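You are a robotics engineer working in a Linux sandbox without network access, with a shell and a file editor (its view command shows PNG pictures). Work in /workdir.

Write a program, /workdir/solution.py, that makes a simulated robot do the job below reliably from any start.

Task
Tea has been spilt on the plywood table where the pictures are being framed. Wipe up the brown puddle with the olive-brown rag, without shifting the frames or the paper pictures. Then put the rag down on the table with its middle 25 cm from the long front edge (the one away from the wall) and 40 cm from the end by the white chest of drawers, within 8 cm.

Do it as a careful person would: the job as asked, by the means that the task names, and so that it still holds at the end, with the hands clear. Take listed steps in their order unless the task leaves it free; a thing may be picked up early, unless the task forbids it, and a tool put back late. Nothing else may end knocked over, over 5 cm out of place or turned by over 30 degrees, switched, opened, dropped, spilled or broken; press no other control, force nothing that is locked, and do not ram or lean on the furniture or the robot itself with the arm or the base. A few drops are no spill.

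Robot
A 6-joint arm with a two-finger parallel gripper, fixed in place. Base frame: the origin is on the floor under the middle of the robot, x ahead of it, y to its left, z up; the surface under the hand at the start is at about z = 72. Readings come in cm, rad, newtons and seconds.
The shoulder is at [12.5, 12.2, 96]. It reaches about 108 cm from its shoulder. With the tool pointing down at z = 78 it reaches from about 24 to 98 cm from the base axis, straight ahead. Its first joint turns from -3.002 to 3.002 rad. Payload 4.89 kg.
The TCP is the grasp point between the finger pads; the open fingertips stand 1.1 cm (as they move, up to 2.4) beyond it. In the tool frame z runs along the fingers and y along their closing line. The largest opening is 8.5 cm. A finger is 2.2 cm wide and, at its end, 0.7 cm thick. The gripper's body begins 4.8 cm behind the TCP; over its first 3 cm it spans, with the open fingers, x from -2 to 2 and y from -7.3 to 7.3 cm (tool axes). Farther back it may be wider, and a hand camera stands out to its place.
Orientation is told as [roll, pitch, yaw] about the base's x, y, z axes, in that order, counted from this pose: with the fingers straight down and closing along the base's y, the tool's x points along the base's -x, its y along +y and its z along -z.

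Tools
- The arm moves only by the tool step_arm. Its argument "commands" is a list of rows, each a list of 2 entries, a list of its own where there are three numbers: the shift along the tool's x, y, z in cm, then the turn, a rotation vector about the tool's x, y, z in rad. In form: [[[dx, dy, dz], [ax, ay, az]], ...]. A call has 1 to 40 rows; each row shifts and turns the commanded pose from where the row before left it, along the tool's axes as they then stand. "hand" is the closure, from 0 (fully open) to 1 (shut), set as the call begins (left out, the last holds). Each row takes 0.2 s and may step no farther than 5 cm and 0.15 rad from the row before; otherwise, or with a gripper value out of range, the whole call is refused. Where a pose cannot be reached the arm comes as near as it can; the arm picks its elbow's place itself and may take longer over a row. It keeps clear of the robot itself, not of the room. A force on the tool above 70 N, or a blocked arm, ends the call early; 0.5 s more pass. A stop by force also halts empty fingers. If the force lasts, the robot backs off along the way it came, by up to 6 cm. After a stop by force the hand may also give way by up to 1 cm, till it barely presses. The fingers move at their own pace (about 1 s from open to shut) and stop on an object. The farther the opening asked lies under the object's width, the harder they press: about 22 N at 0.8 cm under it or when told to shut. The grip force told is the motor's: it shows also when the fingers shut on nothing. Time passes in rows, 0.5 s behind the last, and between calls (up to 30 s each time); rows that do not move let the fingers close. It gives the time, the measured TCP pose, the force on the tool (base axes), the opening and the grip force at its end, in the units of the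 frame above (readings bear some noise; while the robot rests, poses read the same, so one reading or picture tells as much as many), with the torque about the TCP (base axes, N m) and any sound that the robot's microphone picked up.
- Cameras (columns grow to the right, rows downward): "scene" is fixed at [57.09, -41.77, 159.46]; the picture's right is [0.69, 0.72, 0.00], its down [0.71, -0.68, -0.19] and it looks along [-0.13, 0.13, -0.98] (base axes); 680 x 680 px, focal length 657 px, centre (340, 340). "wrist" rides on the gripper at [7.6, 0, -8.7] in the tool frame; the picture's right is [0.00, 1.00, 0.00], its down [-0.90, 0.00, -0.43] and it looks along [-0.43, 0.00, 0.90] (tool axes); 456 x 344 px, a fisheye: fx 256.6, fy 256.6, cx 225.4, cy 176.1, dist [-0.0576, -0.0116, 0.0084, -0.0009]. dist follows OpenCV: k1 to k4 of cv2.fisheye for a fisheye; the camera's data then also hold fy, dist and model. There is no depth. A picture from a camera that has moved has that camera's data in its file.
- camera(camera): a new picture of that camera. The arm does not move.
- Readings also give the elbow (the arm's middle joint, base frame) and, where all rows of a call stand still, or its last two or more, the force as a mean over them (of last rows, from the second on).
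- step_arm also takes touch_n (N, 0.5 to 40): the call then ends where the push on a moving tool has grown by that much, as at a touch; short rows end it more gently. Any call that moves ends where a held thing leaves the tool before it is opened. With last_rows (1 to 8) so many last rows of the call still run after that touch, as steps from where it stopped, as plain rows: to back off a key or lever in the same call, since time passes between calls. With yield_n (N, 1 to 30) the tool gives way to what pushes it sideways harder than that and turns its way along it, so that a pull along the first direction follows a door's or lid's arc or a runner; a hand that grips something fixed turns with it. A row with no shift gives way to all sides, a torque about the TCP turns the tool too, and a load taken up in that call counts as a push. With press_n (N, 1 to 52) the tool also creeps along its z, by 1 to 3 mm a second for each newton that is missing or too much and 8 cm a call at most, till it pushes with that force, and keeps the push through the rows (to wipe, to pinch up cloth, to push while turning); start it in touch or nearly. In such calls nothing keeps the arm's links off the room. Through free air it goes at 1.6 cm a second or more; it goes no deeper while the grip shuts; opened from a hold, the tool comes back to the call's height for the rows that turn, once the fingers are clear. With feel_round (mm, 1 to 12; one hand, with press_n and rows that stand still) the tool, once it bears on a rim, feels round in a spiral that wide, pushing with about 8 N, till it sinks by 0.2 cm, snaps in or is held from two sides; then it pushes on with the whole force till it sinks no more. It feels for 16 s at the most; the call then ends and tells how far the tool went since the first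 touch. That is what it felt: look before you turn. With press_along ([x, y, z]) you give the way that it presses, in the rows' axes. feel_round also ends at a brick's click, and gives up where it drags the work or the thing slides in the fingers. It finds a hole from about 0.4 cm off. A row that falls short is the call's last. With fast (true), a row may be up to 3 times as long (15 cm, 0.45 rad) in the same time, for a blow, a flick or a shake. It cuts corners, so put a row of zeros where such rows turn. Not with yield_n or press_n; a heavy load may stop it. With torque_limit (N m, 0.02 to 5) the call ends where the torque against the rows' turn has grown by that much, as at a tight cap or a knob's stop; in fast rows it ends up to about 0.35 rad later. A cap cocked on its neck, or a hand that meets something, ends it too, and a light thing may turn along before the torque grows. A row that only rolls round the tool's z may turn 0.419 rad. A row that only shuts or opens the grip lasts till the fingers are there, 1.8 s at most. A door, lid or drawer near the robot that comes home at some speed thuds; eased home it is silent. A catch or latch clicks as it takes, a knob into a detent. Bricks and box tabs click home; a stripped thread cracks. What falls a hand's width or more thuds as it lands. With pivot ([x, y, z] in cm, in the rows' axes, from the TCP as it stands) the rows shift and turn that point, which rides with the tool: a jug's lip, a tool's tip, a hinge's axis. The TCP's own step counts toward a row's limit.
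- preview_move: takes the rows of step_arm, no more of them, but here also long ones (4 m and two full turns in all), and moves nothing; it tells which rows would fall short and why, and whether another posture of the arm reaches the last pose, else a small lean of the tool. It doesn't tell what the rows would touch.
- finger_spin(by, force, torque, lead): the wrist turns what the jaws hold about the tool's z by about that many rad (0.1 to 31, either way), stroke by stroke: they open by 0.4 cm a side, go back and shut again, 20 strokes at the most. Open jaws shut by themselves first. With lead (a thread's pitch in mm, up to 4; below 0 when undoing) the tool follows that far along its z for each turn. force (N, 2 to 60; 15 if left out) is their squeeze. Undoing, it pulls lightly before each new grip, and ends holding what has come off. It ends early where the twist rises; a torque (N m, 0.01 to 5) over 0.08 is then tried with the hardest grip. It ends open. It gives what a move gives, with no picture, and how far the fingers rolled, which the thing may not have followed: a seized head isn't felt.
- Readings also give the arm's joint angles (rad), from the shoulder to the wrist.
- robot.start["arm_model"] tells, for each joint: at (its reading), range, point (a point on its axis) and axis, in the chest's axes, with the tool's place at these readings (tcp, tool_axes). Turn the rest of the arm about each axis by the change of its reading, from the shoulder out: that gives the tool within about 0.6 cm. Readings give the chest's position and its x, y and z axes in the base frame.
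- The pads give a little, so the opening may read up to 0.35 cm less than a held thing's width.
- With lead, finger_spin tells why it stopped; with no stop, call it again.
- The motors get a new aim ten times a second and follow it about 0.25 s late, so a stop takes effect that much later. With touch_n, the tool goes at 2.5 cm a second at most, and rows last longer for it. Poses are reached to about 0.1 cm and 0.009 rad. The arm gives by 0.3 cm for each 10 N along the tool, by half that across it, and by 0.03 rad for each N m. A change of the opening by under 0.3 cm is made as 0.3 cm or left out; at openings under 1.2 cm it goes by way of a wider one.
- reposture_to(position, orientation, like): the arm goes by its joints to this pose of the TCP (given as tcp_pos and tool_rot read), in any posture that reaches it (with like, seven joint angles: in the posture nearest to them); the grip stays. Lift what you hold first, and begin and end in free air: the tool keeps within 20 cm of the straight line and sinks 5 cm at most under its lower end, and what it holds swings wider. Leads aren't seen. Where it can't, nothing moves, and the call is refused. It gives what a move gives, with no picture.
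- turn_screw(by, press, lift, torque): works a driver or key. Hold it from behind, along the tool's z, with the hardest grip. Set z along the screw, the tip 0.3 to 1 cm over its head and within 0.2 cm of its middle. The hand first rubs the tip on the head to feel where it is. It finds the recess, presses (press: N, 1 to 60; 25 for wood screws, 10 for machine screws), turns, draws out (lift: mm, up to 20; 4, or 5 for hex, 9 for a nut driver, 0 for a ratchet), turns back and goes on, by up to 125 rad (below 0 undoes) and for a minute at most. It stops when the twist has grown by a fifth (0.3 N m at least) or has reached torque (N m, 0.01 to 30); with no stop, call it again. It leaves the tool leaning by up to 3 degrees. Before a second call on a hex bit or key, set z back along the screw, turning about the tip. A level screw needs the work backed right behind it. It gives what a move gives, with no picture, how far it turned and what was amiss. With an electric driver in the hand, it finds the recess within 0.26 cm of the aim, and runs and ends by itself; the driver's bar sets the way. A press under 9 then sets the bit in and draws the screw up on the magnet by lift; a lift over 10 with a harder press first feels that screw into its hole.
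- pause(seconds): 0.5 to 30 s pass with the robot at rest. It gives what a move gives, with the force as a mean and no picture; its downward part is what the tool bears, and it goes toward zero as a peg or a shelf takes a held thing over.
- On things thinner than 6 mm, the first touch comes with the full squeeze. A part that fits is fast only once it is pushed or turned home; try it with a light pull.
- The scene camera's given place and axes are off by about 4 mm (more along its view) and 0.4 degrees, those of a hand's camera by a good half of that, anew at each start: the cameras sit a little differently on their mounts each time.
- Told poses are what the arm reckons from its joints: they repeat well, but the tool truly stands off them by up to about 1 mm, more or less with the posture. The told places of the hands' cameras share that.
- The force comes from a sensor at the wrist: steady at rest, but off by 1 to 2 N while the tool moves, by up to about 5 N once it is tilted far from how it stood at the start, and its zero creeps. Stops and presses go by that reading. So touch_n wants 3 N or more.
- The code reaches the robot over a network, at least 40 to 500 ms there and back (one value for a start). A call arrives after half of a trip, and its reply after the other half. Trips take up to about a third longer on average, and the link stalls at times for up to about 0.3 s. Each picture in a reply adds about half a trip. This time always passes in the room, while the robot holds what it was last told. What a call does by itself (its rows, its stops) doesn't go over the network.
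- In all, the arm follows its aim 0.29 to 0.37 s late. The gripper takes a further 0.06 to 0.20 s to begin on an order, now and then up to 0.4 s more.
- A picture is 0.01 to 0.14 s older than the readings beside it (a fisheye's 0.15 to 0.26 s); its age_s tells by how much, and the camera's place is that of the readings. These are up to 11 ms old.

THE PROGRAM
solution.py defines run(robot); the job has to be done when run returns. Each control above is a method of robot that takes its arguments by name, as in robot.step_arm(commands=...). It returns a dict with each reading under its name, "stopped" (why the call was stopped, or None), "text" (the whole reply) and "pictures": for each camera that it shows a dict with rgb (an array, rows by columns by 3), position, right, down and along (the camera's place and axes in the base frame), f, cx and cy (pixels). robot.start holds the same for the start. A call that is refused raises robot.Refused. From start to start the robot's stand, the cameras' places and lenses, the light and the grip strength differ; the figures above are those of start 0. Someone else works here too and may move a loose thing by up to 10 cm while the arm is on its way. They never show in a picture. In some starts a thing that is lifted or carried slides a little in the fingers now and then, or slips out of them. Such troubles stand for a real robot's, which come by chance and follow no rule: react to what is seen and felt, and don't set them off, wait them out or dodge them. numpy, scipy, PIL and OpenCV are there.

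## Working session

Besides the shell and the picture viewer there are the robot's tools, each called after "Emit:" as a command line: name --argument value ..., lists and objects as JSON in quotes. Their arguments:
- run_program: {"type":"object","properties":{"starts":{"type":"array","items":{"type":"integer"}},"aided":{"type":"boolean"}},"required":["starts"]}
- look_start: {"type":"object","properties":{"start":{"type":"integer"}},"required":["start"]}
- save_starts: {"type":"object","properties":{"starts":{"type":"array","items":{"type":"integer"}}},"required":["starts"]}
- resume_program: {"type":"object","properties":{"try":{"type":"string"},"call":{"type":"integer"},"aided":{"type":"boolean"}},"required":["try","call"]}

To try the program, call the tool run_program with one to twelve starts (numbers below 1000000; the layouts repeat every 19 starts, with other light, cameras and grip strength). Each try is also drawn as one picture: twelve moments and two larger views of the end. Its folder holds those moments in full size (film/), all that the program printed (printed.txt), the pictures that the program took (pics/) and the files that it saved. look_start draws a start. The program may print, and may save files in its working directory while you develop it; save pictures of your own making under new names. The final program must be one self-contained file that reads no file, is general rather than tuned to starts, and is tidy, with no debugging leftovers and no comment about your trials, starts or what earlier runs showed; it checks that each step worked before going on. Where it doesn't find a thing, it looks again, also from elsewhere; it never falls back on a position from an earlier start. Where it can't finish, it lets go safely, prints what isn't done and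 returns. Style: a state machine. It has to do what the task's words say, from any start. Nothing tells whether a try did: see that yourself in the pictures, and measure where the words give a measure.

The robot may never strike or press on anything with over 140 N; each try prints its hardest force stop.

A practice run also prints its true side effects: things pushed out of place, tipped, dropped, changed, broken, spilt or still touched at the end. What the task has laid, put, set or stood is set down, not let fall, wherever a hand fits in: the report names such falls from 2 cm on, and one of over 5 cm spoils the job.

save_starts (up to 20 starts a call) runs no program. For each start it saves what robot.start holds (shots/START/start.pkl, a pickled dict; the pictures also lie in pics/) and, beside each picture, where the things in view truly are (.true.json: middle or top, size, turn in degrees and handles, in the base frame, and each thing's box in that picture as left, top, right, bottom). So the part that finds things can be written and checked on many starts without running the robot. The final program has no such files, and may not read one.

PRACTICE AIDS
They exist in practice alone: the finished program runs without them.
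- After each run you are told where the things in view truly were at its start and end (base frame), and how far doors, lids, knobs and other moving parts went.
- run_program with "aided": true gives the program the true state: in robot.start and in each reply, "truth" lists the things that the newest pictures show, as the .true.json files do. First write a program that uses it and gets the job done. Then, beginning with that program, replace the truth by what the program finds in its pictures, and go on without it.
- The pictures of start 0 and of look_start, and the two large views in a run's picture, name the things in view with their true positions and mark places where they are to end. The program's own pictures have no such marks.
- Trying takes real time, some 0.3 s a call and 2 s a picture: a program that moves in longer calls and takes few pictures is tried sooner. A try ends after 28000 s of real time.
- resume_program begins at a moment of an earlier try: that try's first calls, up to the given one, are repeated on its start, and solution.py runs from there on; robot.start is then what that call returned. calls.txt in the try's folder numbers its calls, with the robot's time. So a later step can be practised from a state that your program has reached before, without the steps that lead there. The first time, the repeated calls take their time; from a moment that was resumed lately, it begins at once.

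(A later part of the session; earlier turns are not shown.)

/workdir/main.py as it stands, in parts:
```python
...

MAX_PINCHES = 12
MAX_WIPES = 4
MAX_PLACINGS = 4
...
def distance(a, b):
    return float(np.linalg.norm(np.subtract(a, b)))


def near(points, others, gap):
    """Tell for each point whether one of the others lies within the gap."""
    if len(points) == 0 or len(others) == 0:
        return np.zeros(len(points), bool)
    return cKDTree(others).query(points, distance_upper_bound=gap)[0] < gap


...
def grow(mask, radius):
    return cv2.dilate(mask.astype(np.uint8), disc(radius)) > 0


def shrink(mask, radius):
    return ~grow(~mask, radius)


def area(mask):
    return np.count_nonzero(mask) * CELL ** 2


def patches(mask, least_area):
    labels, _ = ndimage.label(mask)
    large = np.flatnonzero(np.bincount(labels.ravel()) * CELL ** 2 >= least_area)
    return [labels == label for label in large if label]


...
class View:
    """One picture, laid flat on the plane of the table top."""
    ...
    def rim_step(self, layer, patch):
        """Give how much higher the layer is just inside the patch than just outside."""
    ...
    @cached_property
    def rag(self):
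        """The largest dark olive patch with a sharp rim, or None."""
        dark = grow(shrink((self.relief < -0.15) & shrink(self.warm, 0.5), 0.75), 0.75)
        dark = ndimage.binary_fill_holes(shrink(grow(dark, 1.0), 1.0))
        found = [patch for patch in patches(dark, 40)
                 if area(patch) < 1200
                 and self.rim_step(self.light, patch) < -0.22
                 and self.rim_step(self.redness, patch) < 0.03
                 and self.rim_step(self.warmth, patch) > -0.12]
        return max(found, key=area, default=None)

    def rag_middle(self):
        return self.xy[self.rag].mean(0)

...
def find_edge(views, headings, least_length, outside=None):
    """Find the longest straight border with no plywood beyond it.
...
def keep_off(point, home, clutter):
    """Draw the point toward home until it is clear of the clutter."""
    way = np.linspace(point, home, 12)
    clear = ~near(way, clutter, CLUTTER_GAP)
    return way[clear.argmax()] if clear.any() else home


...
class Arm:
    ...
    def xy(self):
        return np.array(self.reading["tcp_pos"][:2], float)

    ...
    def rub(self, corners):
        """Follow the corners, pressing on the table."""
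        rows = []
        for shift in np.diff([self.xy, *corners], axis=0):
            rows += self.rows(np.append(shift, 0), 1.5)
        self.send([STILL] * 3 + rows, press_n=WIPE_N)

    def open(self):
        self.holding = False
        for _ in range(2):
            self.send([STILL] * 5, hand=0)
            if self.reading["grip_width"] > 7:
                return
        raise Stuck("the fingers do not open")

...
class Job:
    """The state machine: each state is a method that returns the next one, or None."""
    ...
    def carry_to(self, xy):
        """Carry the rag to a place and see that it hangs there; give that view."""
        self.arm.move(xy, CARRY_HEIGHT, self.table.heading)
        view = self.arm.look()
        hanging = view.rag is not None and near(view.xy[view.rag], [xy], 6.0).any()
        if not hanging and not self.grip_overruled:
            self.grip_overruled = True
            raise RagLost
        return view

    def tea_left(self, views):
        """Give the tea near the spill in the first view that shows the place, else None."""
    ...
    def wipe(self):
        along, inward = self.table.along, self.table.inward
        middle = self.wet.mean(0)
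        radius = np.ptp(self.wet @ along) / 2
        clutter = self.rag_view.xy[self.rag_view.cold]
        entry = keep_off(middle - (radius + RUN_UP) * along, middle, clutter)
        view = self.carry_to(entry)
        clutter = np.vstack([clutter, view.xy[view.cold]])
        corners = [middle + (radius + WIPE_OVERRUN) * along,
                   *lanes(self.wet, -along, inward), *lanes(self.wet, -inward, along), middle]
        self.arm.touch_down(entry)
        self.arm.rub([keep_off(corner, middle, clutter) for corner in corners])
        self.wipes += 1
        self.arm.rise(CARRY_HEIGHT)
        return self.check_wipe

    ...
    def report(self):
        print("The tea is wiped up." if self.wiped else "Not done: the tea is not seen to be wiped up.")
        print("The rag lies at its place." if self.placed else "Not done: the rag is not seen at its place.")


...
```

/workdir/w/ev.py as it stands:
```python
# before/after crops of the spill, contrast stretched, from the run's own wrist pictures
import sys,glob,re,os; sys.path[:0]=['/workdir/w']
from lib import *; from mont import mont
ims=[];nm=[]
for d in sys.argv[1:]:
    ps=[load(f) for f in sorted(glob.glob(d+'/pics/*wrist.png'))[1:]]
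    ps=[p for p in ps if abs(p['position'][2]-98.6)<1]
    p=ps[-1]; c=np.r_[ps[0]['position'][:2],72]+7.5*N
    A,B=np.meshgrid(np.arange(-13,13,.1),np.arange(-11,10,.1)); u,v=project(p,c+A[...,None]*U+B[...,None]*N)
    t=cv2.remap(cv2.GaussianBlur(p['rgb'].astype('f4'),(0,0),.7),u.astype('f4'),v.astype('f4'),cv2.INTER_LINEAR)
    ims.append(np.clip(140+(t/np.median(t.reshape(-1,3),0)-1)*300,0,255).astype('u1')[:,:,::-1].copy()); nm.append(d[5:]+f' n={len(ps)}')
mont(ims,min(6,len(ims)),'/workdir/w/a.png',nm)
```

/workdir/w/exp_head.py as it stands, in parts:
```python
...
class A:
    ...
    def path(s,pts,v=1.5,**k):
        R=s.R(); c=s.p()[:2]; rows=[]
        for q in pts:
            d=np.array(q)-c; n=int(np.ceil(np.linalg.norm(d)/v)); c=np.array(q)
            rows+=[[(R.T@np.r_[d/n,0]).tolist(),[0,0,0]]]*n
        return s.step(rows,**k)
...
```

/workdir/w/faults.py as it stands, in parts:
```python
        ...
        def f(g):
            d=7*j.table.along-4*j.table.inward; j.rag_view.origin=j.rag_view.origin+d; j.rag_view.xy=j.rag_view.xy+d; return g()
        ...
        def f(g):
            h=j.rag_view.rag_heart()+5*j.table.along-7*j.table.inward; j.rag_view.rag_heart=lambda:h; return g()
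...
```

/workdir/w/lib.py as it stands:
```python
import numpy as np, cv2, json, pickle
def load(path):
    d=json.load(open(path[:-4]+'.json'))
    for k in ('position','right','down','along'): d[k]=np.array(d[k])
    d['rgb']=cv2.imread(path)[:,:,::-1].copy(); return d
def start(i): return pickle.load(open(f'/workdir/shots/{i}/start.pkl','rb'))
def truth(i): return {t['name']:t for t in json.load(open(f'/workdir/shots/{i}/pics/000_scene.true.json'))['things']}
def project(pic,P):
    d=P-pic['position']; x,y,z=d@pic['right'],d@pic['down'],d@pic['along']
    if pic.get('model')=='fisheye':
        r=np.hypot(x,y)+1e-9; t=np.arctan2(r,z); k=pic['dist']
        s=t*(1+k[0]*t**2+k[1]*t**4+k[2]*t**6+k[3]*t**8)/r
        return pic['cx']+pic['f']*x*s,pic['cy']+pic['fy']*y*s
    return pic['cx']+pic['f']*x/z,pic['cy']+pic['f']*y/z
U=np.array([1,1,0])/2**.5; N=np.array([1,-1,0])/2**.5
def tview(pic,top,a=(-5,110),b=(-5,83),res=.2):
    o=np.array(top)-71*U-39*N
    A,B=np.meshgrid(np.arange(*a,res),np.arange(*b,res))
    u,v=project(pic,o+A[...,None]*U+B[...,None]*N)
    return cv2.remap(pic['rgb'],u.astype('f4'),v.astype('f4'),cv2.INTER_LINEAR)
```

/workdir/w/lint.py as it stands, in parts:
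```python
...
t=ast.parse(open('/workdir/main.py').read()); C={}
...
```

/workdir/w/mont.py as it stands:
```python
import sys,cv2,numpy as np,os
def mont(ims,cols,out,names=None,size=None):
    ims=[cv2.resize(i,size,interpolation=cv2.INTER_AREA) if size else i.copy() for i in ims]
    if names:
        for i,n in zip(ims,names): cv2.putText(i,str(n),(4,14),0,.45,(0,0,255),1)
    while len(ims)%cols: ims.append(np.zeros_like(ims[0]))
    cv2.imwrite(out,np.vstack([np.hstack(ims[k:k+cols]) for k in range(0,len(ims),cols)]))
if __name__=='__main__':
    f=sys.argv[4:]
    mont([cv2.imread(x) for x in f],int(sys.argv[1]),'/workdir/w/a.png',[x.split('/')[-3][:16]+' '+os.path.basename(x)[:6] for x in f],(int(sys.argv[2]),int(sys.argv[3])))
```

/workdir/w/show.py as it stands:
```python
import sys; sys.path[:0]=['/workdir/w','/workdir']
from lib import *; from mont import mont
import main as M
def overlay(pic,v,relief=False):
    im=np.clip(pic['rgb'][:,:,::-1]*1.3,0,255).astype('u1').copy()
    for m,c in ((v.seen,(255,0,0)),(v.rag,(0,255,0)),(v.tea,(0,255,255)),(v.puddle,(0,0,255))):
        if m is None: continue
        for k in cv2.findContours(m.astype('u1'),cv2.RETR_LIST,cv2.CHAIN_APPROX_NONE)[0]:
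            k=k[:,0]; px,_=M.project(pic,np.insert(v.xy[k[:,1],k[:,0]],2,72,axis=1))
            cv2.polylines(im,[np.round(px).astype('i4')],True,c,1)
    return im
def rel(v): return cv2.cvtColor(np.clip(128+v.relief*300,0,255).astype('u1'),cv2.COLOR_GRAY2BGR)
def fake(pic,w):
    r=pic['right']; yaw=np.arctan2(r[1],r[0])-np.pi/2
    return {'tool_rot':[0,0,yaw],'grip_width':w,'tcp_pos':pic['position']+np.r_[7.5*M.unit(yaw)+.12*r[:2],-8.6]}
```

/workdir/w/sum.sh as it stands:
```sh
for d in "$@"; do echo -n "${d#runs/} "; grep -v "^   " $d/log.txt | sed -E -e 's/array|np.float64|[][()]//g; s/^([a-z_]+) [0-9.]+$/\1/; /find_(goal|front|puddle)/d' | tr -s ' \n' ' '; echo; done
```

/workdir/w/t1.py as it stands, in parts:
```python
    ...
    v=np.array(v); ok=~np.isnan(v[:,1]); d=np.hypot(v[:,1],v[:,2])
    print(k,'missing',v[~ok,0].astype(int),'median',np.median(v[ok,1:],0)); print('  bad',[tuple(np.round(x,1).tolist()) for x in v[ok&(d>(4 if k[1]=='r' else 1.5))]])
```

Emit:
run_program --starts '[21,22,23,24,26,27]' --aided true

```text
start 21: the program ran to its end; ended at 157 s after 62 calls; force stops 0; side effects: none; picture: runs/012_start21/film.png
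truly, at the start (base frame, cm): rag middle [69.6, -49.9, 72.2], its own corners [[70.5, -36.1, 72.1], [67.1, -36.9, 72.3], [81.7, -52.8, 72.4], [82.9, -53.1, 72.1]], 50% lying open; plywood table top [79.2, -33.9, 72.0], turned -135.0 degrees
truly, at the end (base frame, cm): rag middle [45.8, -47.6, 74.0], its own corners [[45.2, -39.8, 72.1], [43.9, -37.9, 72.4], [51.6, -56.8, 72.1], [50.3, -51.3, 72.2]], 19% lying open; plywood table top [79.2, -33.9, 72.0], turned -135.0 degrees
fault drop_lift
The rag is not in the fingers; taking it again.
The tea is wiped up.
The rag lies at its place.

start 22: the program ran to its end; ended at 130 s after 53 calls; force stops 0; side effects: none; picture: runs/012_start22/film.png
truly, at the start (base frame, cm): rag middle [66.1, -46.3, 72.2], its own corners [[67.0, -32.6, 72.1], [63.6, -33.3, 72.3], [78.2, -49.2, 72.4], [79.4, -49.6, 72.1]], 50% lying open; plywood table top [75.7, -30.4, 72.0], turned -135.0 degrees
truly, at the end (base frame, cm): rag middle [41.6, -43.1, 73.9], its own corners [[38.2, -37.8, 73.1], [35.3, -34.3, 72.3], [49.4, -47.3, 72.4], [50.1, -47.0, 72.2]], 20% lying open; plywood table top [75.7, -30.4, 72.0], turned -135.0 degrees
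fault drop_goal
The rag is not in the fingers; taking it again.
The tea is wiped up.
The rag lies at its place.

start 23: the program ran to its end; ended at 103 s after 45 calls; force stops 0; side effects: none; picture: runs/012_start23/film.png
truly, at the start (base frame, cm): rag middle [69.6, -42.8, 72.2], its own corners [[70.5, -29.0, 72.1], [67.1, -29.8, 72.3], [81.7, -45.7, 72.4], [82.9, -46.1, 72.1]], 50% lying open; plywood table top [79.2, -26.9, 72.0], turned -135.0 degrees
truly, at the end (base frame, cm): rag middle [47.9, -38.0, 73.6], its own corners [[47.1, -33.1, 72.0], [52.0, -33.4, 72.1], [56.2, -43.8, 72.1], [50.0, -42.7, 72.3]], 23% lying open; plywood table top [79.2, -26.9, 72.0], turned -135.0 degrees
fault moved
The rag may have moved; looking again.
The tea is wiped up.
The rag lies at its place.

start 24: the program ran to its end; ended at 86 s after 38 calls; force stops 0; side effects: none; picture: runs/012_start24/film.png
truly, at the start (base frame, cm): rag middle [62.6, -49.9, 72.2], its own corners [[63.5, -36.1, 72.1], [60.0, -36.9, 72.3], [74.6, -52.8, 72.4], [75.8, -53.1, 72.1]], 50% lying open; plywood table top [72.1, -33.9, 72.0], turned -135.0 degrees
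truly, at the end (base frame, cm): rag middle [38.2, -48.8, 73.2], its own corners [[36.8, -43.9, 72.6], [32.4, -47.6, 76.1], [46.7, -51.6, 72.1], [48.3, -47.4, 72.1]], 24% lying open; plywood table top [72.1, -33.9, 72.0], turned -135.0 degrees
fault edge
The tea is wiped up.
The rag lies at its place.

start 26: the program ran to its end; ended at 123 s after 56 calls; force stops 0; side effects: none; picture: runs/012_start26/film.png
truly, at the start (base frame, cm): rag middle [66.1, -46.3, 72.2], its own corners [[67.0, -32.6, 72.1], [63.6, -33.3, 72.3], [78.2, -49.2, 72.4], [79.4, -49.6, 72.1]], 50% lying open; plywood table top [75.7, -30.4, 72.0], turned -135.0 degrees
truly, at the end (base frame, cm): rag middle [42.6, -43.5, 73.7], its own corners [[39.7, -36.3, 73.1], [40.3, -33.0, 72.4], [51.5, -48.8, 72.2], [49.0, -45.9, 72.1]], 20% lying open; plywood table top [75.7, -30.4, 72.0], turned -135.0 degrees
fault misplace
The tea is wiped up.
The rag lies at its place.

start 27: the program ran to its end; ended at 85 s after 40 calls; force stops 0; side effects: none; picture: runs/012_start27/film.png
truly, at the start (base frame, cm): rag middle [69.6, -42.8, 72.2], its own corners [[70.5, -29.0, 72.1], [67.1, -29.8, 72.3], [81.7, -45.7, 72.4], [82.9, -46.1, 72.1]], 50% lying open; plywood table top [79.2, -26.9, 72.0], turned -135.0 degrees
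truly, at the end (base frame, cm): rag middle [46.4, -38.8, 73.4], its own corners [[45.9, -31.2, 72.0], [46.7, -28.1, 72.4], [54.0, -46.3, 72.1], [50.9, -44.4, 72.2]], 24% lying open; plywood table top [79.2, -26.9, 72.0], turned -135.0 degrees
fault blind
The tea is wiped up.
The rag lies at its place.
```

```bash
cd /workdir; bash w/sum.sh runs/012_*; grep -h "  find_goal" runs/012_start27/log.txt
```

```text
012_start21 FAULT drop_lift find_rag locate_rag 69.3, -49.9, 69.2, -49.8, 368.9375 pick_up likeness 0.78 wipe check_wipe regrip find_rag locate_rag 63.7, -20.6, 62.6, -19.5, 202.0 pick_up likeness 0.69 wipe check_wipe tea_left 0.0 put_down check_result tea_left 0.0 locate_rag 45.7, -47.8, 46., -48., 174.5625 report 
012_start22 FAULT drop_goal find_rag locate_rag 66.2, -46.4, 66.2, -46.3, 370.375 pick_up likeness 0.77 wipe check_wipe tea_left 0.0 put_down regrip find_rag locate_rag 46.6, -32.9, 46.7, -32.9, 192.1875 pick_up likeness 0.59 put_down check_result tea_left 0.0 locate_rag 41.5, -43.1, 41.5, -43. , 168.375 report 
012_start23 FAULT moved find_rag locate_rag 69.5, -42.7, 69.5, -42.6, 361.875 pick_up likeness -0.04 find_rag locate_rag 69.5, -42.7, 69.5, -42.6, 363.0 pick_up likeness 0.72 wipe check_wipe tea_left 0.0 put_down check_result tea_left 0.0 locate_rag 48.2, -38.6, 48.3, -38.5, 181.6875 report 
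012_start24 FAULT edge find_rag locate_rag 62.2, -49.9, 62.2, -49.8, 370.8125 pick_up likeness 0.79 wipe check_wipe tea_left 0.0 put_down check_result tea_left 0.0 locate_rag 39.2, -49.1, 39.3, -49.2, 187.5 report 
012_start26 FAULT misplace find_rag locate_rag 65.7, -46.4, 65.7, -46.3, 363.3125 pick_up likeness 0.73 wipe check_wipe tea_left 0.0 put_down check_result tea_left 0.0 locate_rag 45.9, -50.5, 45.4, -50.1, 208.25 pick_up likeness 0.69 put_down check_result tea_left 0.0 locate_rag 42.5, -43.1, 42.5, -43.1, 171.5625 report 
012_start27 FAULT blind find_rag locate_rag 69.6, -42.7, 69.6, -42.6, 371.3125 pick_up likeness 0.7 wipe check_wipe tea_left 0.0 put_down check_result tea_left 0.0 locate_rag 46.3, -38.4, 46.4, -38.5, 192.0625 report 
  find_goal (array([ 46.5, -38.7]), np.float64(-45.2))
```

```bash
cd /workdir; python3 - <<'EOF'
s=open('main.py').read()
def rep(a,b):
    global s
    assert s.count(a)==1,(s.count(a),a)
    s=s.replace(a,b)
rep('''        self.arm.rub([keep_off(corner, middle, clutter) for corner in corners])
        self.wipes += 1
''','''        self.wipes += 1
        self.arm.rub([keep_off(corner, middle, clutter) for corner in corners])
''')
rep("MAX_WIPES = 4","MAX_WIPES = 5")
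open('main.py','w').write(s)
EOF
python3 w/lint.py
python3 - <<'EOF'
import sys,glob; sys.path[:0]=['w']
from show import *
from collections import Counter
rng=np.random.default_rng(0); bad=Counter(); n=0; worst=Counter()
for d in sorted(glob.glob('runs/00[89]_*')):
    L=[r for r in pickle.load(open(d+'/log.pkl','rb')) if 'wrist' in r['pictures']]
    at=lambda z:[r for r in L if abs(r['tcp_pos'][2]-z)<1]
    for rep in range(5):
        g=np.exp(rng.uniform(-.05,.05,3))*np.exp(rng.uniform(-.45,.3)); sg=rng.uniform(0,4); bl=rng.uniform(.1,1.2); gm=rng.uniform(.88,1.12)
        def V(r):
            p=dict(r['pictures']['wrist']); x=cv2.GaussianBlur(p['rgb'].astype('f4'),(0,0),bl)
            p['rgb']=np.clip(128*(x/128)**gm*g+rng.normal(0,sg,x.shape),0,255).astype('u1'); return M.View(p,r)
        n+=1; f=[]
        a,b=map(V,at(90))
        if a.puddle is None or not 30<M.area(a.puddle)<46: f.append('puddle')
        else:
            j=M.Job.__new__(M.Job); j.spill=a.xy[a.puddle]; j.knots=a.xy[a.tea&~M.grow(a.puddle,4)]
            c=j.tea_left([b])
            if c is None or len(c)/16>=.4: f.append('dry')
        for r in (at(96)[0],at(96)[-1]):
            v=V(r); t=[t for t in r['truth'] if t['name']=='rag'][0]['centre'][:2]
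            e=99 if v.rag is None else M.distance(v.rag_middle(),t); worst['rag']=max(worst['rag'],e)
            if e>3: f.append('rag')
        if not M.find_edge([V(at(105)[0])],np.radians(np.arange(42,49)),25): f.append('end(first view)')
        bad.update(f)
        if f and f!=['end(first view)']: print(d,f,g.round(2),round(sg,1),round(bl,1),round(gm,2))
print(n,bad,worst)
EOF
sed -n '/^class Job/,$p' main.py | sed -n '1,32p'; awk 'length>105' main.py | wc -l; wc -l main.py
```

```text
undefined set() unused set()
70 Counter({'end(first view)': 1}) Counter({'rag': 1.3869742360702344})
class Job:
    """The state machine: each state is a method that returns the next one, or None."""

    def __init__(self, robot):
        self.robot = robot
        self.arm = Arm(robot)
        self.views = [View(picture, robot.start) for picture in robot.start["pictures"].values()]
        self.table = None
        self.goal = None
        self.spill = None           # cells of the puddle as it was found
        self.wet = None             # cells that are still to be wiped
        self.knots = None           # tea-coloured marks of the wood itself
        self.rag_view = None        # the latest view from right above the rag
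        self.doubted = []           # places where the rag looked different from close by
        self.grip_overruled = False  # a picture may overrule the grip's reading once
        self.wiped = self.placed = False
        self.pinches = self.wipes = self.placings = 0

    def run(self):
        state = self.find_front_edge
        while state:
            try:
                state = state()
            except RagLost:
                print("The rag is not in the fingers; taking it again.")
                state = self.regrip
            except (Stuck, self.robot.Refused) as trouble:
                print(f"Stopping: {trouble}")
                state = self.give_up

    # Helpers

1
665 main.py
```

```bash
cd /workdir; sed -i 's/print("The rag lies at its place." if self.placed else "Not done: the rag is not seen at its place.")/print("The rag lies at its place." if self.placed else "Not done: the rag is not at its place.")/' main.py; cp main.py solution.py; python3 w/lint.py; grep -nE "truth|open\(['\"]|pickle|_say" solution.py
```

```text
undefined set() unused set()
```

Emit:
run_program --starts '[101,2047,3313,15008,27771,48120,90555,123456,250003,404041,666777,987650]'

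```text
start 101: the program ran to its end; ended at 86 s after 38 calls; force stops 0; side effects: none; picture: runs/013_start101/film.png
truly, at the start (base frame, cm): rag middle [69.6, -49.9, 72.2], its own corners [[70.5, -36.1, 72.1], [67.1, -36.9, 72.3], [81.7, -52.8, 72.4], [82.9, -53.1, 72.1]], 50% lying open; plywood table top [79.2, -33.9, 72.0], turned -135.0 degrees
truly, at the end (base frame, cm): rag middle [47.3, -46.1, 73.9], its own corners [[45.8, -40.2, 72.8], [48.7, -41.0, 72.3], [55.9, -50.5, 72.5], [49.1, -51.0, 73.5]], 25% lying open; plywood table top [79.2, -33.9, 72.0], turned -135.0 degrees
The tea is wiped up.
The rag lies at its place.

start 2047: the program ran to its end; ended at 87 s after 37 calls; force stops 0; side effects: none; picture: runs/013_start2047/film.png
truly, at the start (base frame, cm): rag middle [66.1, -46.3, 72.2], its own corners [[67.0, -32.6, 72.1], [63.6, -33.3, 72.3], [78.2, -49.2, 72.4], [79.4, -49.6, 72.1]], 50% lying open; plywood table top [75.7, -30.4, 72.0], turned -135.0 degrees
truly, at the end (base frame, cm): rag middle [42.2, -42.2, 73.3], its own corners [[41.0, -37.9, 72.5], [45.7, -37.8, 72.1], [50.7, -48.4, 72.1], [46.3, -45.9, 72.0]], 27% lying open; plywood table top [75.7, -30.4, 72.0], turned -135.0 degrees
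The tea is wiped up.
The rag lies at its place.

start 3313: the program ran to its end; ended at 83 s after 38 calls; force stops 0; side effects: none; picture: runs/013_start3313/film.png
truly, at the start (base frame, cm): rag middle [66.1, -46.3, 72.2], its own corners [[67.0, -32.6, 72.1], [63.6, -33.3, 72.3], [78.2, -49.2, 72.4], [79.4, -49.6, 72.1]], 50% lying open; plywood table top [75.7, -30.4, 72.0], turned -135.0 degrees
truly, at the end (base frame, cm): rag middle [43.5, -42.5, 73.5], its own corners [[42.5, -37.6, 72.3], [45.6, -38.4, 72.4], [51.7, -49.3, 72.2], [46.0, -46.4, 72.1]], 24% lying open; plywood table top [75.7, -30.4, 72.0], turned -135.0 degrees
The tea is wiped up.
The rag lies at its place.

start 15008: the program ran to its end; ended at 89 s after 38 calls; force stops 0; side effects: none; picture: runs/013_start15008/film.png
truly, at the start (base frame, cm): rag middle [69.6, -49.9, 72.2], its own corners [[70.5, -36.1, 72.1], [67.1, -36.9, 72.3], [81.7, -52.8, 72.4], [82.9, -53.1, 72.1]], 50% lying open; plywood table top [79.2, -33.9, 72.0], turned -135.0 degrees
truly, at the end (base frame, cm): rag middle [48.5, -45.2, 73.5], its own corners [[46.6, -40.2, 72.0], [52.4, -40.2, 72.7], [56.3, -51.1, 72.4], [55.4, -49.6, 72.0]], 25% lying open; plywood table top [79.2, -33.9, 72.0], turned -135.0 degrees
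The tea is wiped up.
The rag lies at its place.

start 27771: the program ran to its end; ended at 90 s after 38 calls; force stops 0; side effects: none; picture: runs/013_start27771/film.png
truly, at the start (base frame, cm): rag middle [62.6, -49.9, 72.2], its own corners [[63.5, -36.1, 72.1], [60.0, -36.9, 72.3], [74.6, -52.8, 72.4], [75.8, -53.1, 72.1]], 50% lying open; plywood table top [72.1, -33.9, 72.0], turned -135.0 degrees
truly, at the end (base frame, cm): rag middle [40.7, -45.7, 73.6], its own corners [[38.2, -42.2, 72.0], [44.2, -41.4, 72.1], [47.8, -52.5, 72.1], [42.5, -48.9, 72.6]], 22% lying open; plywood table top [72.1, -33.9, 72.0], turned -135.0 degrees
The tea is wiped up.
The rag lies at its place.

start 48120: the program ran to its end; ended at 87 s after 38 calls; force stops 0; side effects: none; picture: runs/013_start48120/film.png
truly, at the start (base frame, cm): rag middle [62.6, -49.9, 72.2], its own corners [[63.5, -36.1, 72.1], [60.0, -36.9, 72.3], [74.6, -52.8, 72.4], [75.8, -53.1, 72.1]], 50% lying open; plywood table top [72.1, -33.9, 72.0], turned -135.0 degrees
truly, at the end (base frame, cm): rag middle [40.9, -45.8, 73.5], its own corners [[39.3, -41.9, 72.0], [44.9, -41.9, 72.0], [49.0, -52.3, 72.1], [43.7, -47.4, 72.0]], 24% lying open; plywood table top [72.1, -33.9, 72.0], turned -135.0 degrees
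The tea is wiped up.
The rag lies at its place.

start 90555: the program ran to its end; ended at 80 s after 38 calls; force stops 0; side effects: none; picture: runs/013_start90555/film.png
truly, at the start (base frame, cm): rag middle [62.6, -49.9, 72.2], its own corners [[63.5, -36.1, 72.1], [60.0, -36.9, 72.3], [74.6, -52.8, 72.4], [75.8, -53.1, 72.1]], 50% lying open; plywood table top [72.1, -33.9, 72.0], turned -135.0 degrees
truly, at the end (base frame, cm): rag middle [40.7, -45.1, 73.4], its own corners [[38.6, -37.5, 72.8], [38.6, -34.1, 72.3], [46.9, -47.9, 73.1], [46.7, -48.3, 72.0]], 26% lying open; plywood table top [72.1, -33.9, 72.0], turned -135.0 degrees
The tea is wiped up.
The rag lies at its place.

start 123456: the program ran to its end; ended at 120 s after 59 calls; force stops 0; side effects: none; picture: runs/013_start123456/film.png
truly, at the start (base frame, cm): rag middle [69.6, -49.9, 72.2], its own corners [[70.5, -36.1, 72.1], [67.1, -36.9, 72.3], [81.7, -52.8, 72.4], [82.9, -53.1, 72.1]], 50% lying open; plywood table top [79.2, -33.9, 72.0], turned -135.0 degrees
truly, at the end (base frame, cm): rag middle [45.6, -46.0, 74.4], its own corners [[40.8, -39.1, 72.2], [41.7, -37.7, 73.1], [53.0, -47.4, 72.0], [51.4, -48.0, 72.8]], 18% lying open; plywood table top [79.2, -33.9, 72.0], turned -135.0 degrees
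The rag is not in the fingers; taking it again.
The rag may have moved; looking again.
The tea is wiped up.
The rag lies at its place.

start 250003: the program ran to its end; ended at 119 s after 60 calls; force stops 0; side effects: none; picture: runs/013_start250003/film.png
truly, at the start (base frame, cm): rag middle [62.6, -49.9, 72.2], its own corners [[63.5, -36.1, 72.1], [60.0, -36.9, 72.3], [74.6, -52.8, 72.4], [75.8, -53.2, 72.1]], 50% lying open; plywood table top [72.1, -33.9, 72.0], turned -135.0 degrees
truly, at the end (base frame, cm): rag middle [38.6, -46.1, 73.3], its own corners [[37.3, -36.5, 74.0], [35.6, -41.6, 73.7], [46.2, -53.5, 73.0], [43.6, -46.1, 72.2]], 28% lying open; plywood table top [72.1, -33.9, 72.0], turned -135.0 degrees
The tea is wiped up.
The rag lies at its place.

start 404041: the program ran to its end; ended at 85 s after 38 calls; force stops 0; side effects: none; picture: runs/013_start404041/film.png
truly, at the start (base frame, cm): rag middle [69.6, -49.9, 72.2], its own corners [[70.5, -36.1, 72.1], [67.1, -36.9, 72.3], [81.7, -52.8, 72.4], [82.9, -53.2, 72.1]], 50% lying open; plywood table top [79.2, -33.9, 72.0], turned -135.0 degrees
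truly, at the end (base frame, cm): rag middle [47.8, -45.9, 73.6], its own corners [[46.9, -40.5, 72.0], [50.3, -40.9, 72.0], [56.7, -51.1, 72.2], [50.4, -49.7, 72.0]], 24% lying open; plywood table top [79.2, -33.9, 72.0], turned -135.0 degrees
The tea is wiped up.
The rag lies at its place.

start 666777: the program ran to its end; ended at 84 s after 38 calls; force stops 0; side effects: none; picture: runs/013_start666777/film.png
truly, at the start (base frame, cm): rag middle [69.6, -49.9, 72.2], its own corners [[70.5, -36.1, 72.1], [67.1, -36.9, 72.3], [81.7, -52.8, 72.4], [82.9, -53.1, 72.1]], 50% lying open; plywood table top [79.2, -33.9, 72.0], turned -135.0 degrees
truly, at the end (base frame, cm): rag middle [45.7, -46.3, 73.2], its own corners [[41.7, -37.9, 72.1], [44.1, -35.8, 72.4], [53.2, -51.0, 72.6], [50.4, -50.9, 72.1]], 24% lying open; plywood table top [79.2, -33.9, 72.0], turned -135.0 degrees
The tea is wiped up.
The rag lies at its place.

start 987650: the program ran to its end; ended at 92 s after 38 calls; force stops 0; side effects: none; picture: runs/013_start987650/film.png
truly, at the start (base frame, cm): rag middle [66.1, -46.3, 72.2], its own corners [[67.0, -32.6, 72.1], [63.6, -33.3, 72.3], [78.2, -49.2, 72.4], [79.4, -49.6, 72.1]], 50% lying open; plywood table top [75.7, -30.4, 72.0], turned -135.0 degrees
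truly, at the end (base frame, cm): rag middle [43.3, -41.4, 73.5], its own corners [[41.0, -35.7, 73.2], [41.5, -30.2, 72.3], [52.9, -47.9, 72.2], [47.5, -46.0, 72.5]], 26% lying open; plywood table top [75.7, -30.4, 72.0], turned -135.0 degrees
The tea is wiped up.
The rag lies at its place.
```

```bash
cd /workdir; python3 w/ev.py runs/013_*; cp w/a.png w/b.png; python3 w/mont.py 8 200 150 $(ls runs/013_start123456/pics/*wrist.png | tail -n +4) $(ls runs/013_start250003/pics/*wrist.png | tail -n +4); sed -n '12,22p' runs/013_start123456/calls.txt | tr '\n' ';'
```

```text
12 16.9 s camera;13 18.8 s step_arm;14 25.6 s step_arm;15 27.7 s step_arm;16 31.3 s step_arm;17 31.5 s camera;18 33.2 s step_arm;19 36.1 s step_arm;20 38.3 s step_arm;21 38.4 s camera;22 39.8 s step_arm;
```

View /workdir/w/a.png

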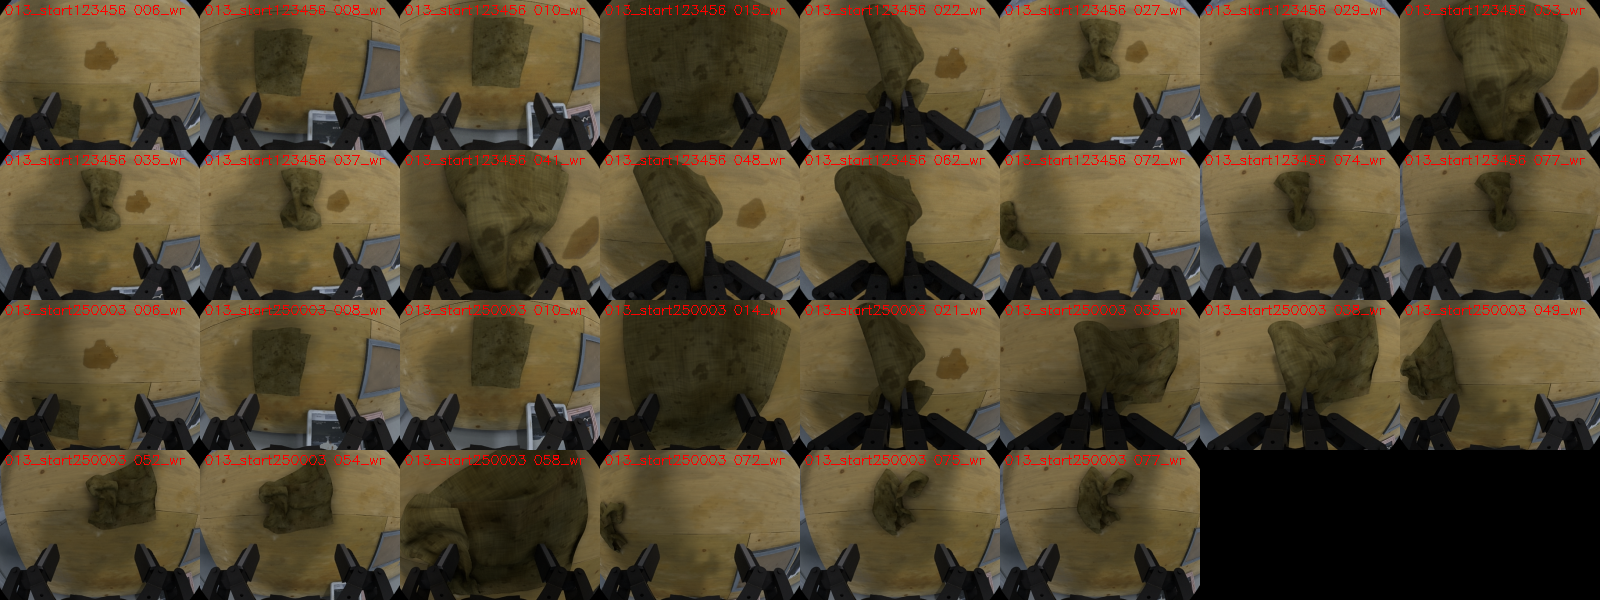

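View /workdir/w/b.png

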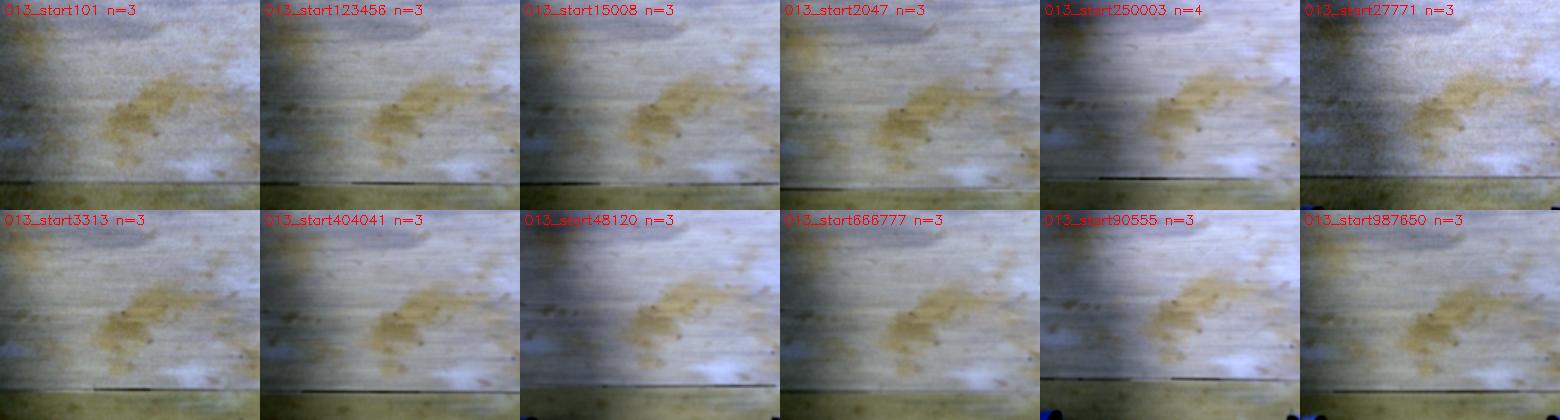

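```bash
cd /workdir; python3 - <<'EOF'
import sys,glob; sys.path[:0]=['w']
from show import *
from scipy import ndimage
def stats(v,xy):
    dark=M.grow(M.shrink((v.relief<-0.15)&M.shrink(v.warm,.5),.75),.75); dark=ndimage.binary_fill_holes(M.shrink(M.grow(dark,1.),1.))
    ps=M.patches(dark,10); big=max(ps,key=M.area,default=None)
    close=np.linalg.norm(v.xy-xy,axis=2)<12
    return int(M.area(dark&close)), None if big is None else (int(M.area(big)),*[round(v.rim_step(l,big),2) for l in (v.light,v.redness,v.warmth)])
for d in sorted(glob.glob('runs/013_*')):
    o=[]
    for f in sorted(glob.glob(d+'/pics/*wrist.png'))[1:]:
        p=load(f)
        if abs(p['position'][2]-93.6)<1:
            r=fake(p,.35); o.append(stats(M.View(p,r),r['tcp_pos'][:2]))
    print(d[9:],*o[:2])
EOF
```

```text
start101 (144, (161, -0.41, -0.02, 0.11)) (155, (159, -0.71, -0.02, 0.11))
start123456 (143, (184, -0.18, -0.01, 0.09)) (197, (243, -0.61, -0.03, 0.08))
start15008 (142, (153, -0.41, -0.03, 0.07)) (160, (163, -0.67, -0.04, 0.05))
start2047 (158, (162, -0.41, -0.03, 0.09)) (189, (203, -0.46, -0.02, 0.15))
start250003 (155, (160, -0.51, -0.03, 0.13)) (208, (289, -0.32, -0.02, 0.09))
start27771 (148, (146, -0.5, -0.04, 0.08)) (154, (149, -0.56, -0.03, 0.11))
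start3313 (151, (152, -0.43, -0.03, 0.09)) (148, (142, -0.6, -0.03, 0.1))
start404041 (158, (161, -0.49, -0.03, 0.08)) (140, (140, -0.61, -0.03, 0.09))
start48120 (152, (157, -0.48, -0.03, 0.07)) (146, (147, -0.58, -0.04, 0.07))
start666777 (134, (141, -0.38, -0.02, 0.09)) (177, (188, -0.71, -0.03, 0.1))
start90555 (137, (136, -0.54, -0.03, 0.09)) (159, (167, -0.62, -0.02, 0.12))
start987650 (109, (114, -0.66, -0.02, 0.09)) (163, (152, -0.62, -0.03, 0.12))
```

```bash
cd /workdir; python3 - <<'EOF'
s=open('main.py').read()
def rep(a,b):
    global s
    assert s.count(a)==1,(s.count(a),a)
    s=s.replace(a,b)
rep('''    def rag(self):
        """The largest dark olive patch with a sharp rim, or None."""
        dark = grow(shrink((self.relief < -0.15) & shrink(self.warm, 0.5), 0.75), 0.75)
        dark = ndimage.binary_fill_holes(shrink(grow(dark, 1.0), 1.0))
        found = [patch for patch in patches(dark, 40)
''','''    def dark(self):
        """Cells of warm-coloured things that are darker than the wood round them."""
        dark = grow(shrink((self.relief < -0.15) & shrink(self.warm, 0.5), 0.75), 0.75)
        return ndimage.binary_fill_holes(shrink(grow(dark, 1.0), 1.0))

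    @cached_property
    def rag(self):
        """The largest dark olive patch with a sharp rim, or None."""
        found = [patch for patch in patches(self.dark, LEAST_RAG_AREA)
''')
rep('''        hanging = view.rag is not None and near(view.xy[view.rag], [xy], 6.0).any()
''','''        hanging = area(near(view.xy[view.dark & ~view.tea], [xy], 12.0)) > LEAST_RAG_AREA
''')
rep("\nMAX_PINCHES","LEAST_RAG_AREA = 40.0       # cm2 that even a bunched or half hidden rag shows\n\nMAX_PINCHES")
open('main.py','w').write(s)
EOF
python3 w/lint.py; python3 - <<'EOF'
import sys,glob; sys.path[:0]=['w']
from show import *
T=[];F=[];E=[]
for f in sorted(glob.glob('runs/0*/pics/*wrist.png')):
    if '/000_' in f or f<'runs/008': continue
    p=load(f); z=p['position'][2]
    if abs(z-104.6)<1:
        r=fake(p,8.5); v=M.View(p,r)
        for k,q in enumerate(sorted(M.patches(v.dark,40),key=M.area,reverse=True)):
            x=(M.area(q),*[v.rim_step(l,q) for l in (v.light,v.redness,v.warmth)])
            (T if M.distance(v.xy[q].mean(0),r['tcp_pos'][:2])<12 else F).append(x)
np.set_printoptions(precision=2,suppress=True)
print(len(T),'rag',*np.percentile(T,[0,5,95,100],axis=0)); F=np.array(F); print(len(F),'other',F[np.argsort(F[:,1])[:4]] if len(F) else '')
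EOF
```

```text
undefined set() unused set()
143 rag [148.31  -0.45  -0.06  -0.04] [172.09  -0.41  -0.06  -0.04] [373.28  -0.32  -0.01   0.11] [414.44  -0.27  -0.01   0.15]
1 other [[207.56  -0.47  -0.02   0.07]]
```

```bash
cd /workdir; sed -i 's/self.rim_step(self.light, patch) < -0.22/self.rim_step(self.light, patch) < -0.16/' main.py; sed -i "s/(4 if k\[1\]=='r' else 1.5)/(12 if k[1]=='r' and k!='front' else 3.5)/" w/t1.py; python3 w/t1.py | grep -E "bad|^s" | cut -c1-200; python3 - <<'EOF'
import sys,glob; sys.path[:0]=['w']
from show import *
from types import SimpleNamespace as NS
res=[]
for f in sorted(glob.glob('runs/013_*/pics/*wrist.png')):
    p=load(f)
    if '/000_' not in f and abs(p['position'][2]-93.6)<1:
        r=fake(p,.35); j=M.Job.__new__(M.Job); j.grip_overruled=False; j.table=NS(heading=0); j.arm=NS(move=lambda *a:0,look=lambda:M.View(p,r))
        try: j.carry_to(r['tcp_pos'][:2]); res.append(1)
        except M.RagLost: res.append(0)
print(sum(res),'of',len(res),'held views accepted')
EOF
python3 w/lint.py; cp main.py solution.py
```

```text
sr missing [] median [ -0.1  -0.3 370.2]
  bad []
  bad []
sp missing [] median [ 0.1 -0.2 37.1]
  bad []
  bad []
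  bad []
  bad []
26 of 26 held views accepted
undefined set() unused set()
```

Emit:
run_program --starts '[190,1141,5704,19007,38008,76010,133011,228012,342015,513016,760017,950018]'

```text
start 190: the program ran to its end; ended at 87 s after 38 calls; force stops 0; side effects: none; picture: runs/014_start190/film.png
truly, at the start (base frame, cm): rag middle [69.6, -42.8, 72.2], its own corners [[70.5, -29.0, 72.1], [67.1, -29.8, 72.3], [81.7, -45.7, 72.4], [82.9, -46.1, 72.1]], 50% lying open; plywood table top [79.2, -26.9, 72.0], turned -135.0 degrees
truly, at the end (base frame, cm): rag middle [47.3, -38.9, 73.3], its own corners [[43.9, -31.6, 72.1], [43.7, -28.1, 72.3], [57.8, -42.1, 72.2], [52.1, -41.5, 72.6]], 26% lying open; plywood table top [79.2, -26.9, 72.0], turned -135.0 degrees
The tea is wiped up.
The rag lies at its place.

start 1141: the program ran to its end; ended at 100 s after 38 calls; force stops 0; side effects: none; picture: runs/014_start1141/film.png
truly, at the start (base frame, cm): rag middle [62.6, -49.9, 72.2], its own corners [[63.5, -36.1, 72.1], [60.0, -36.9, 72.3], [74.6, -52.8, 72.4], [75.8, -53.1, 72.1]], 50% lying open; plywood table top [72.1, -33.9, 72.0], turned -135.0 degrees
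truly, at the end (base frame, cm): rag middle [40.4, -45.5, 73.3], its own corners [[37.8, -37.3, 72.3], [38.4, -34.8, 72.7], [50.9, -48.4, 72.2], [43.8, -47.2, 72.0]], 25% lying open; plywood table top [72.1, -33.9, 72.0], turned -135.0 degrees
The tea is wiped up.
The rag lies at its place.

start 5704: the program ran to its end; ended at 84 s after 38 calls; force stops 0; side effects: none; picture: runs/014_start5704/film.png
truly, at the start (base frame, cm): rag middle [69.6, -42.8, 72.2], its own corners [[70.5, -29.0, 72.1], [67.1, -29.8, 72.3], [81.7, -45.7, 72.4], [82.9, -46.1, 72.1]], 50% lying open; plywood table top [79.2, -26.9, 72.0], turned -135.0 degrees
truly, at the end (base frame, cm): rag middle [46.3, -38.9, 73.4], its own corners [[43.2, -33.1, 72.0], [50.2, -33.0, 72.0], [54.2, -46.4, 72.2], [49.6, -40.4, 72.0]], 26% lying open; plywood table top [79.2, -26.9, 72.0], turned -135.0 degrees
The tea is wiped up.
The rag lies at its place.

start 19007: the program ran to its end; ended at 80 s after 38 calls; force stops 0; side effects: none; picture: runs/014_start19007/film.png
truly, at the start (base frame, cm): rag middle [66.1, -46.3, 72.2], its own corners [[67.0, -32.6, 72.1], [63.6, -33.3, 72.3], [78.2, -49.2, 72.4], [79.4, -49.6, 72.1]], 50% lying open; plywood table top [75.7, -30.4, 72.0], turned -135.0 degrees
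truly, at the end (base frame, cm): rag middle [43.8, -42.3, 73.6], its own corners [[41.3, -37.3, 72.0], [46.1, -37.5, 72.1], [52.8, -46.8, 72.1], [47.6, -46.1, 72.4]], 23% lying open; plywood table top [75.7, -30.4, 72.0], turned -135.0 degrees
The tea is wiped up.
The rag lies at its place.

start 38008: the program ran to its end; ended at 103 s after 38 calls; force stops 0; side effects: none; picture: runs/014_start38008/film.png
truly, at the start (base frame, cm): rag middle [69.6, -42.8, 72.2], its own corners [[70.5, -29.0, 72.1], [67.1, -29.8, 72.3], [81.7, -45.7, 72.4], [82.9, -46.1, 72.1]], 50% lying open; plywood table top [79.2, -26.9, 72.0], turned -135.0 degrees
truly, at the end (base frame, cm): rag middle [46.4, -37.6, 73.4], its own corners [[50.3, -31.7, 73.3], [50.1, -28.0, 72.4], [52.0, -46.3, 72.3], [50.7, -44.7, 72.1]], 25% lying open; plywood table top [79.2, -26.9, 72.0], turned -135.0 degrees
The tea is wiped up.
The rag lies at its place.

start 76010: the program ran to its end; ended at 84 s after 38 calls; force stops 0; side effects: none; picture: runs/014_start76010/film.png
truly, at the start (base frame, cm): rag middle [69.6, -49.9, 72.2], its own corners [[70.5, -36.1, 72.1], [67.1, -36.9, 72.3], [81.7, -52.8, 72.4], [82.9, -53.1, 72.1]], 50% lying open; plywood table top [79.2, -33.9, 72.0], turned -135.0 degrees
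truly, at the end (base frame, cm): rag middle [45.6, -45.8, 73.5], its own corners [[45.5, -42.2, 73.2], [42.5, -35.3, 72.4], [51.6, -53.6, 72.1], [48.3, -52.7, 72.2]], 23% lying open; plywood table top [79.2, -33.9, 72.0], turned -135.0 degrees
The tea is wiped up.
The rag lies at its place.

start 133011: the program ran to its end; ended at 90 s after 38 calls; force stops 0; side effects: none; picture: runs/014_start133011/film.png
truly, at the start (base frame, cm): rag middle [66.1, -46.3, 72.2], its own corners [[67.0, -32.6, 72.1], [63.6, -33.3, 72.3], [78.2, -49.2, 72.4], [79.4, -49.6, 72.1]], 50% lying open; plywood table top [75.7, -30.4, 72.0], turned -135.0 degrees
truly, at the end (base frame, cm): rag middle [42.9, -42.5, 73.5], its own corners [[42.1, -35.7, 72.7], [43.6, -31.3, 72.4], [49.7, -51.0, 72.2], [46.6, -45.1, 72.1]], 25% lying open; plywood table top [75.7, -30.4, 72.0], turned -135.0 degrees
The tea is wiped up.
The rag lies at its place.

start 228012: the program ran to its end; ended at 95 s after 38 calls; force stops 0; side effects: none; picture: runs/014_start228012/film.png
truly, at the start (base frame, cm): rag middle [62.6, -49.9, 72.2], its own corners [[63.5, -36.1, 72.1], [60.0, -36.9, 72.3], [74.6, -52.8, 72.4], [75.8, -53.1, 72.1]], 50% lying open; plywood table top [72.1, -33.9, 72.0], turned -135.0 degrees
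truly, at the end (base frame, cm): rag middle [41.0, -45.5, 73.7], its own corners [[38.7, -41.7, 72.0], [43.5, -43.8, 72.3], [49.3, -50.9, 72.1], [44.5, -46.8, 72.7]], 22% lying open; plywood table top [72.1, -33.9, 72.0], turned -135.0 degrees
The tea is wiped up.
The rag lies at its place.

start 342015: the program ran to its end; ended at 83 s after 38 calls; force stops 0; side effects: none; picture: runs/014_start342015/film.png
truly, at the start (base frame, cm): rag middle [69.6, -49.9, 72.2], its own corners [[70.5, -36.1, 72.1], [67.1, -36.9, 72.3], [81.7, -52.8, 72.4], [82.9, -53.1, 72.1]], 50% lying open; plywood table top [79.2, -33.9, 72.0], turned -135.0 degrees
truly, at the end (base frame, cm): rag middle [46.8, -45.8, 73.3], its own corners [[42.9, -35.8, 72.1], [41.1, -36.7, 72.6], [56.8, -47.4, 72.8], [51.4, -48.0, 72.1]], 23% lying open; plywood table top [79.2, -33.9, 72.0], turned -135.0 degrees
The tea is wiped up.
The rag lies at its place.

start 513016: the program ran to its end; ended at 87 s after 38 calls; force stops 0; side effects: none; picture: runs/014_start513016/film.png
truly, at the start (base frame, cm): rag middle [66.1, -46.3, 72.2], its own corners [[67.0, -32.6, 72.1], [63.6, -33.3, 72.3], [78.2, -49.2, 72.4], [79.4, -49.6, 72.1]], 50% lying open; plywood table top [75.7, -30.4, 72.0], turned -135.0 degrees
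truly, at the end (base frame, cm): rag middle [43.1, -42.5, 73.4], its own corners [[42.8, -36.7, 72.5], [39.5, -31.4, 72.3], [48.5, -43.6, 72.6], [49.1, -44.4, 72.1]], 24% lying open; plywood table top [75.7, -30.4, 72.0], turned -135.0 degrees
The tea is wiped up.
The rag lies at its place.

start 760017: the program ran to its end; ended at 88 s after 38 calls; force stops 0; side effects: none; picture: runs/014_start760017/film.png
truly, at the start (base frame, cm): rag middle [69.6, -49.9, 72.2], its own corners [[70.5, -36.1, 72.1], [67.1, -36.9, 72.3], [81.7, -52.8, 72.4], [82.9, -53.2, 72.1]], 50% lying open; plywood table top [79.2, -33.9, 72.0], turned -135.0 degrees
truly, at the end (base frame, cm): rag middle [47.5, -45.3, 73.5], its own corners [[45.5, -40.4, 72.1], [51.3, -41.6, 72.1], [53.3, -53.6, 72.1], [50.3, -50.8, 72.1]], 22% lying open; plywood table top [79.2, -33.9, 72.0], turned -135.0 degrees
The tea is wiped up.
The rag lies at its place.

start 950018: the program ran to its end; ended at 83 s after 38 calls; force stops 0; side effects: none; picture: runs/014_start950018/film.png
truly, at the start (base frame, cm): rag middle [66.1, -46.3, 72.2], its own corners [[67.0, -32.6, 72.1], [63.6, -33.4, 72.3], [78.2, -49.2, 72.4], [79.4, -49.6, 72.1]], 50% lying open; plywood table top [75.7, -30.4, 72.0], turned -135.0 degrees
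truly, at the end (base frame, cm): rag middle [43.8, -41.7, 73.5], its own corners [[41.9, -38.8, 72.0], [46.7, -38.2, 72.0], [52.0, -48.0, 72.1], [48.6, -47.0, 72.6]], 22% lying open; plywood table top [75.7, -30.4, 72.0], turned -135.0 degrees
The tea is wiped up.
The rag lies at its place.
```

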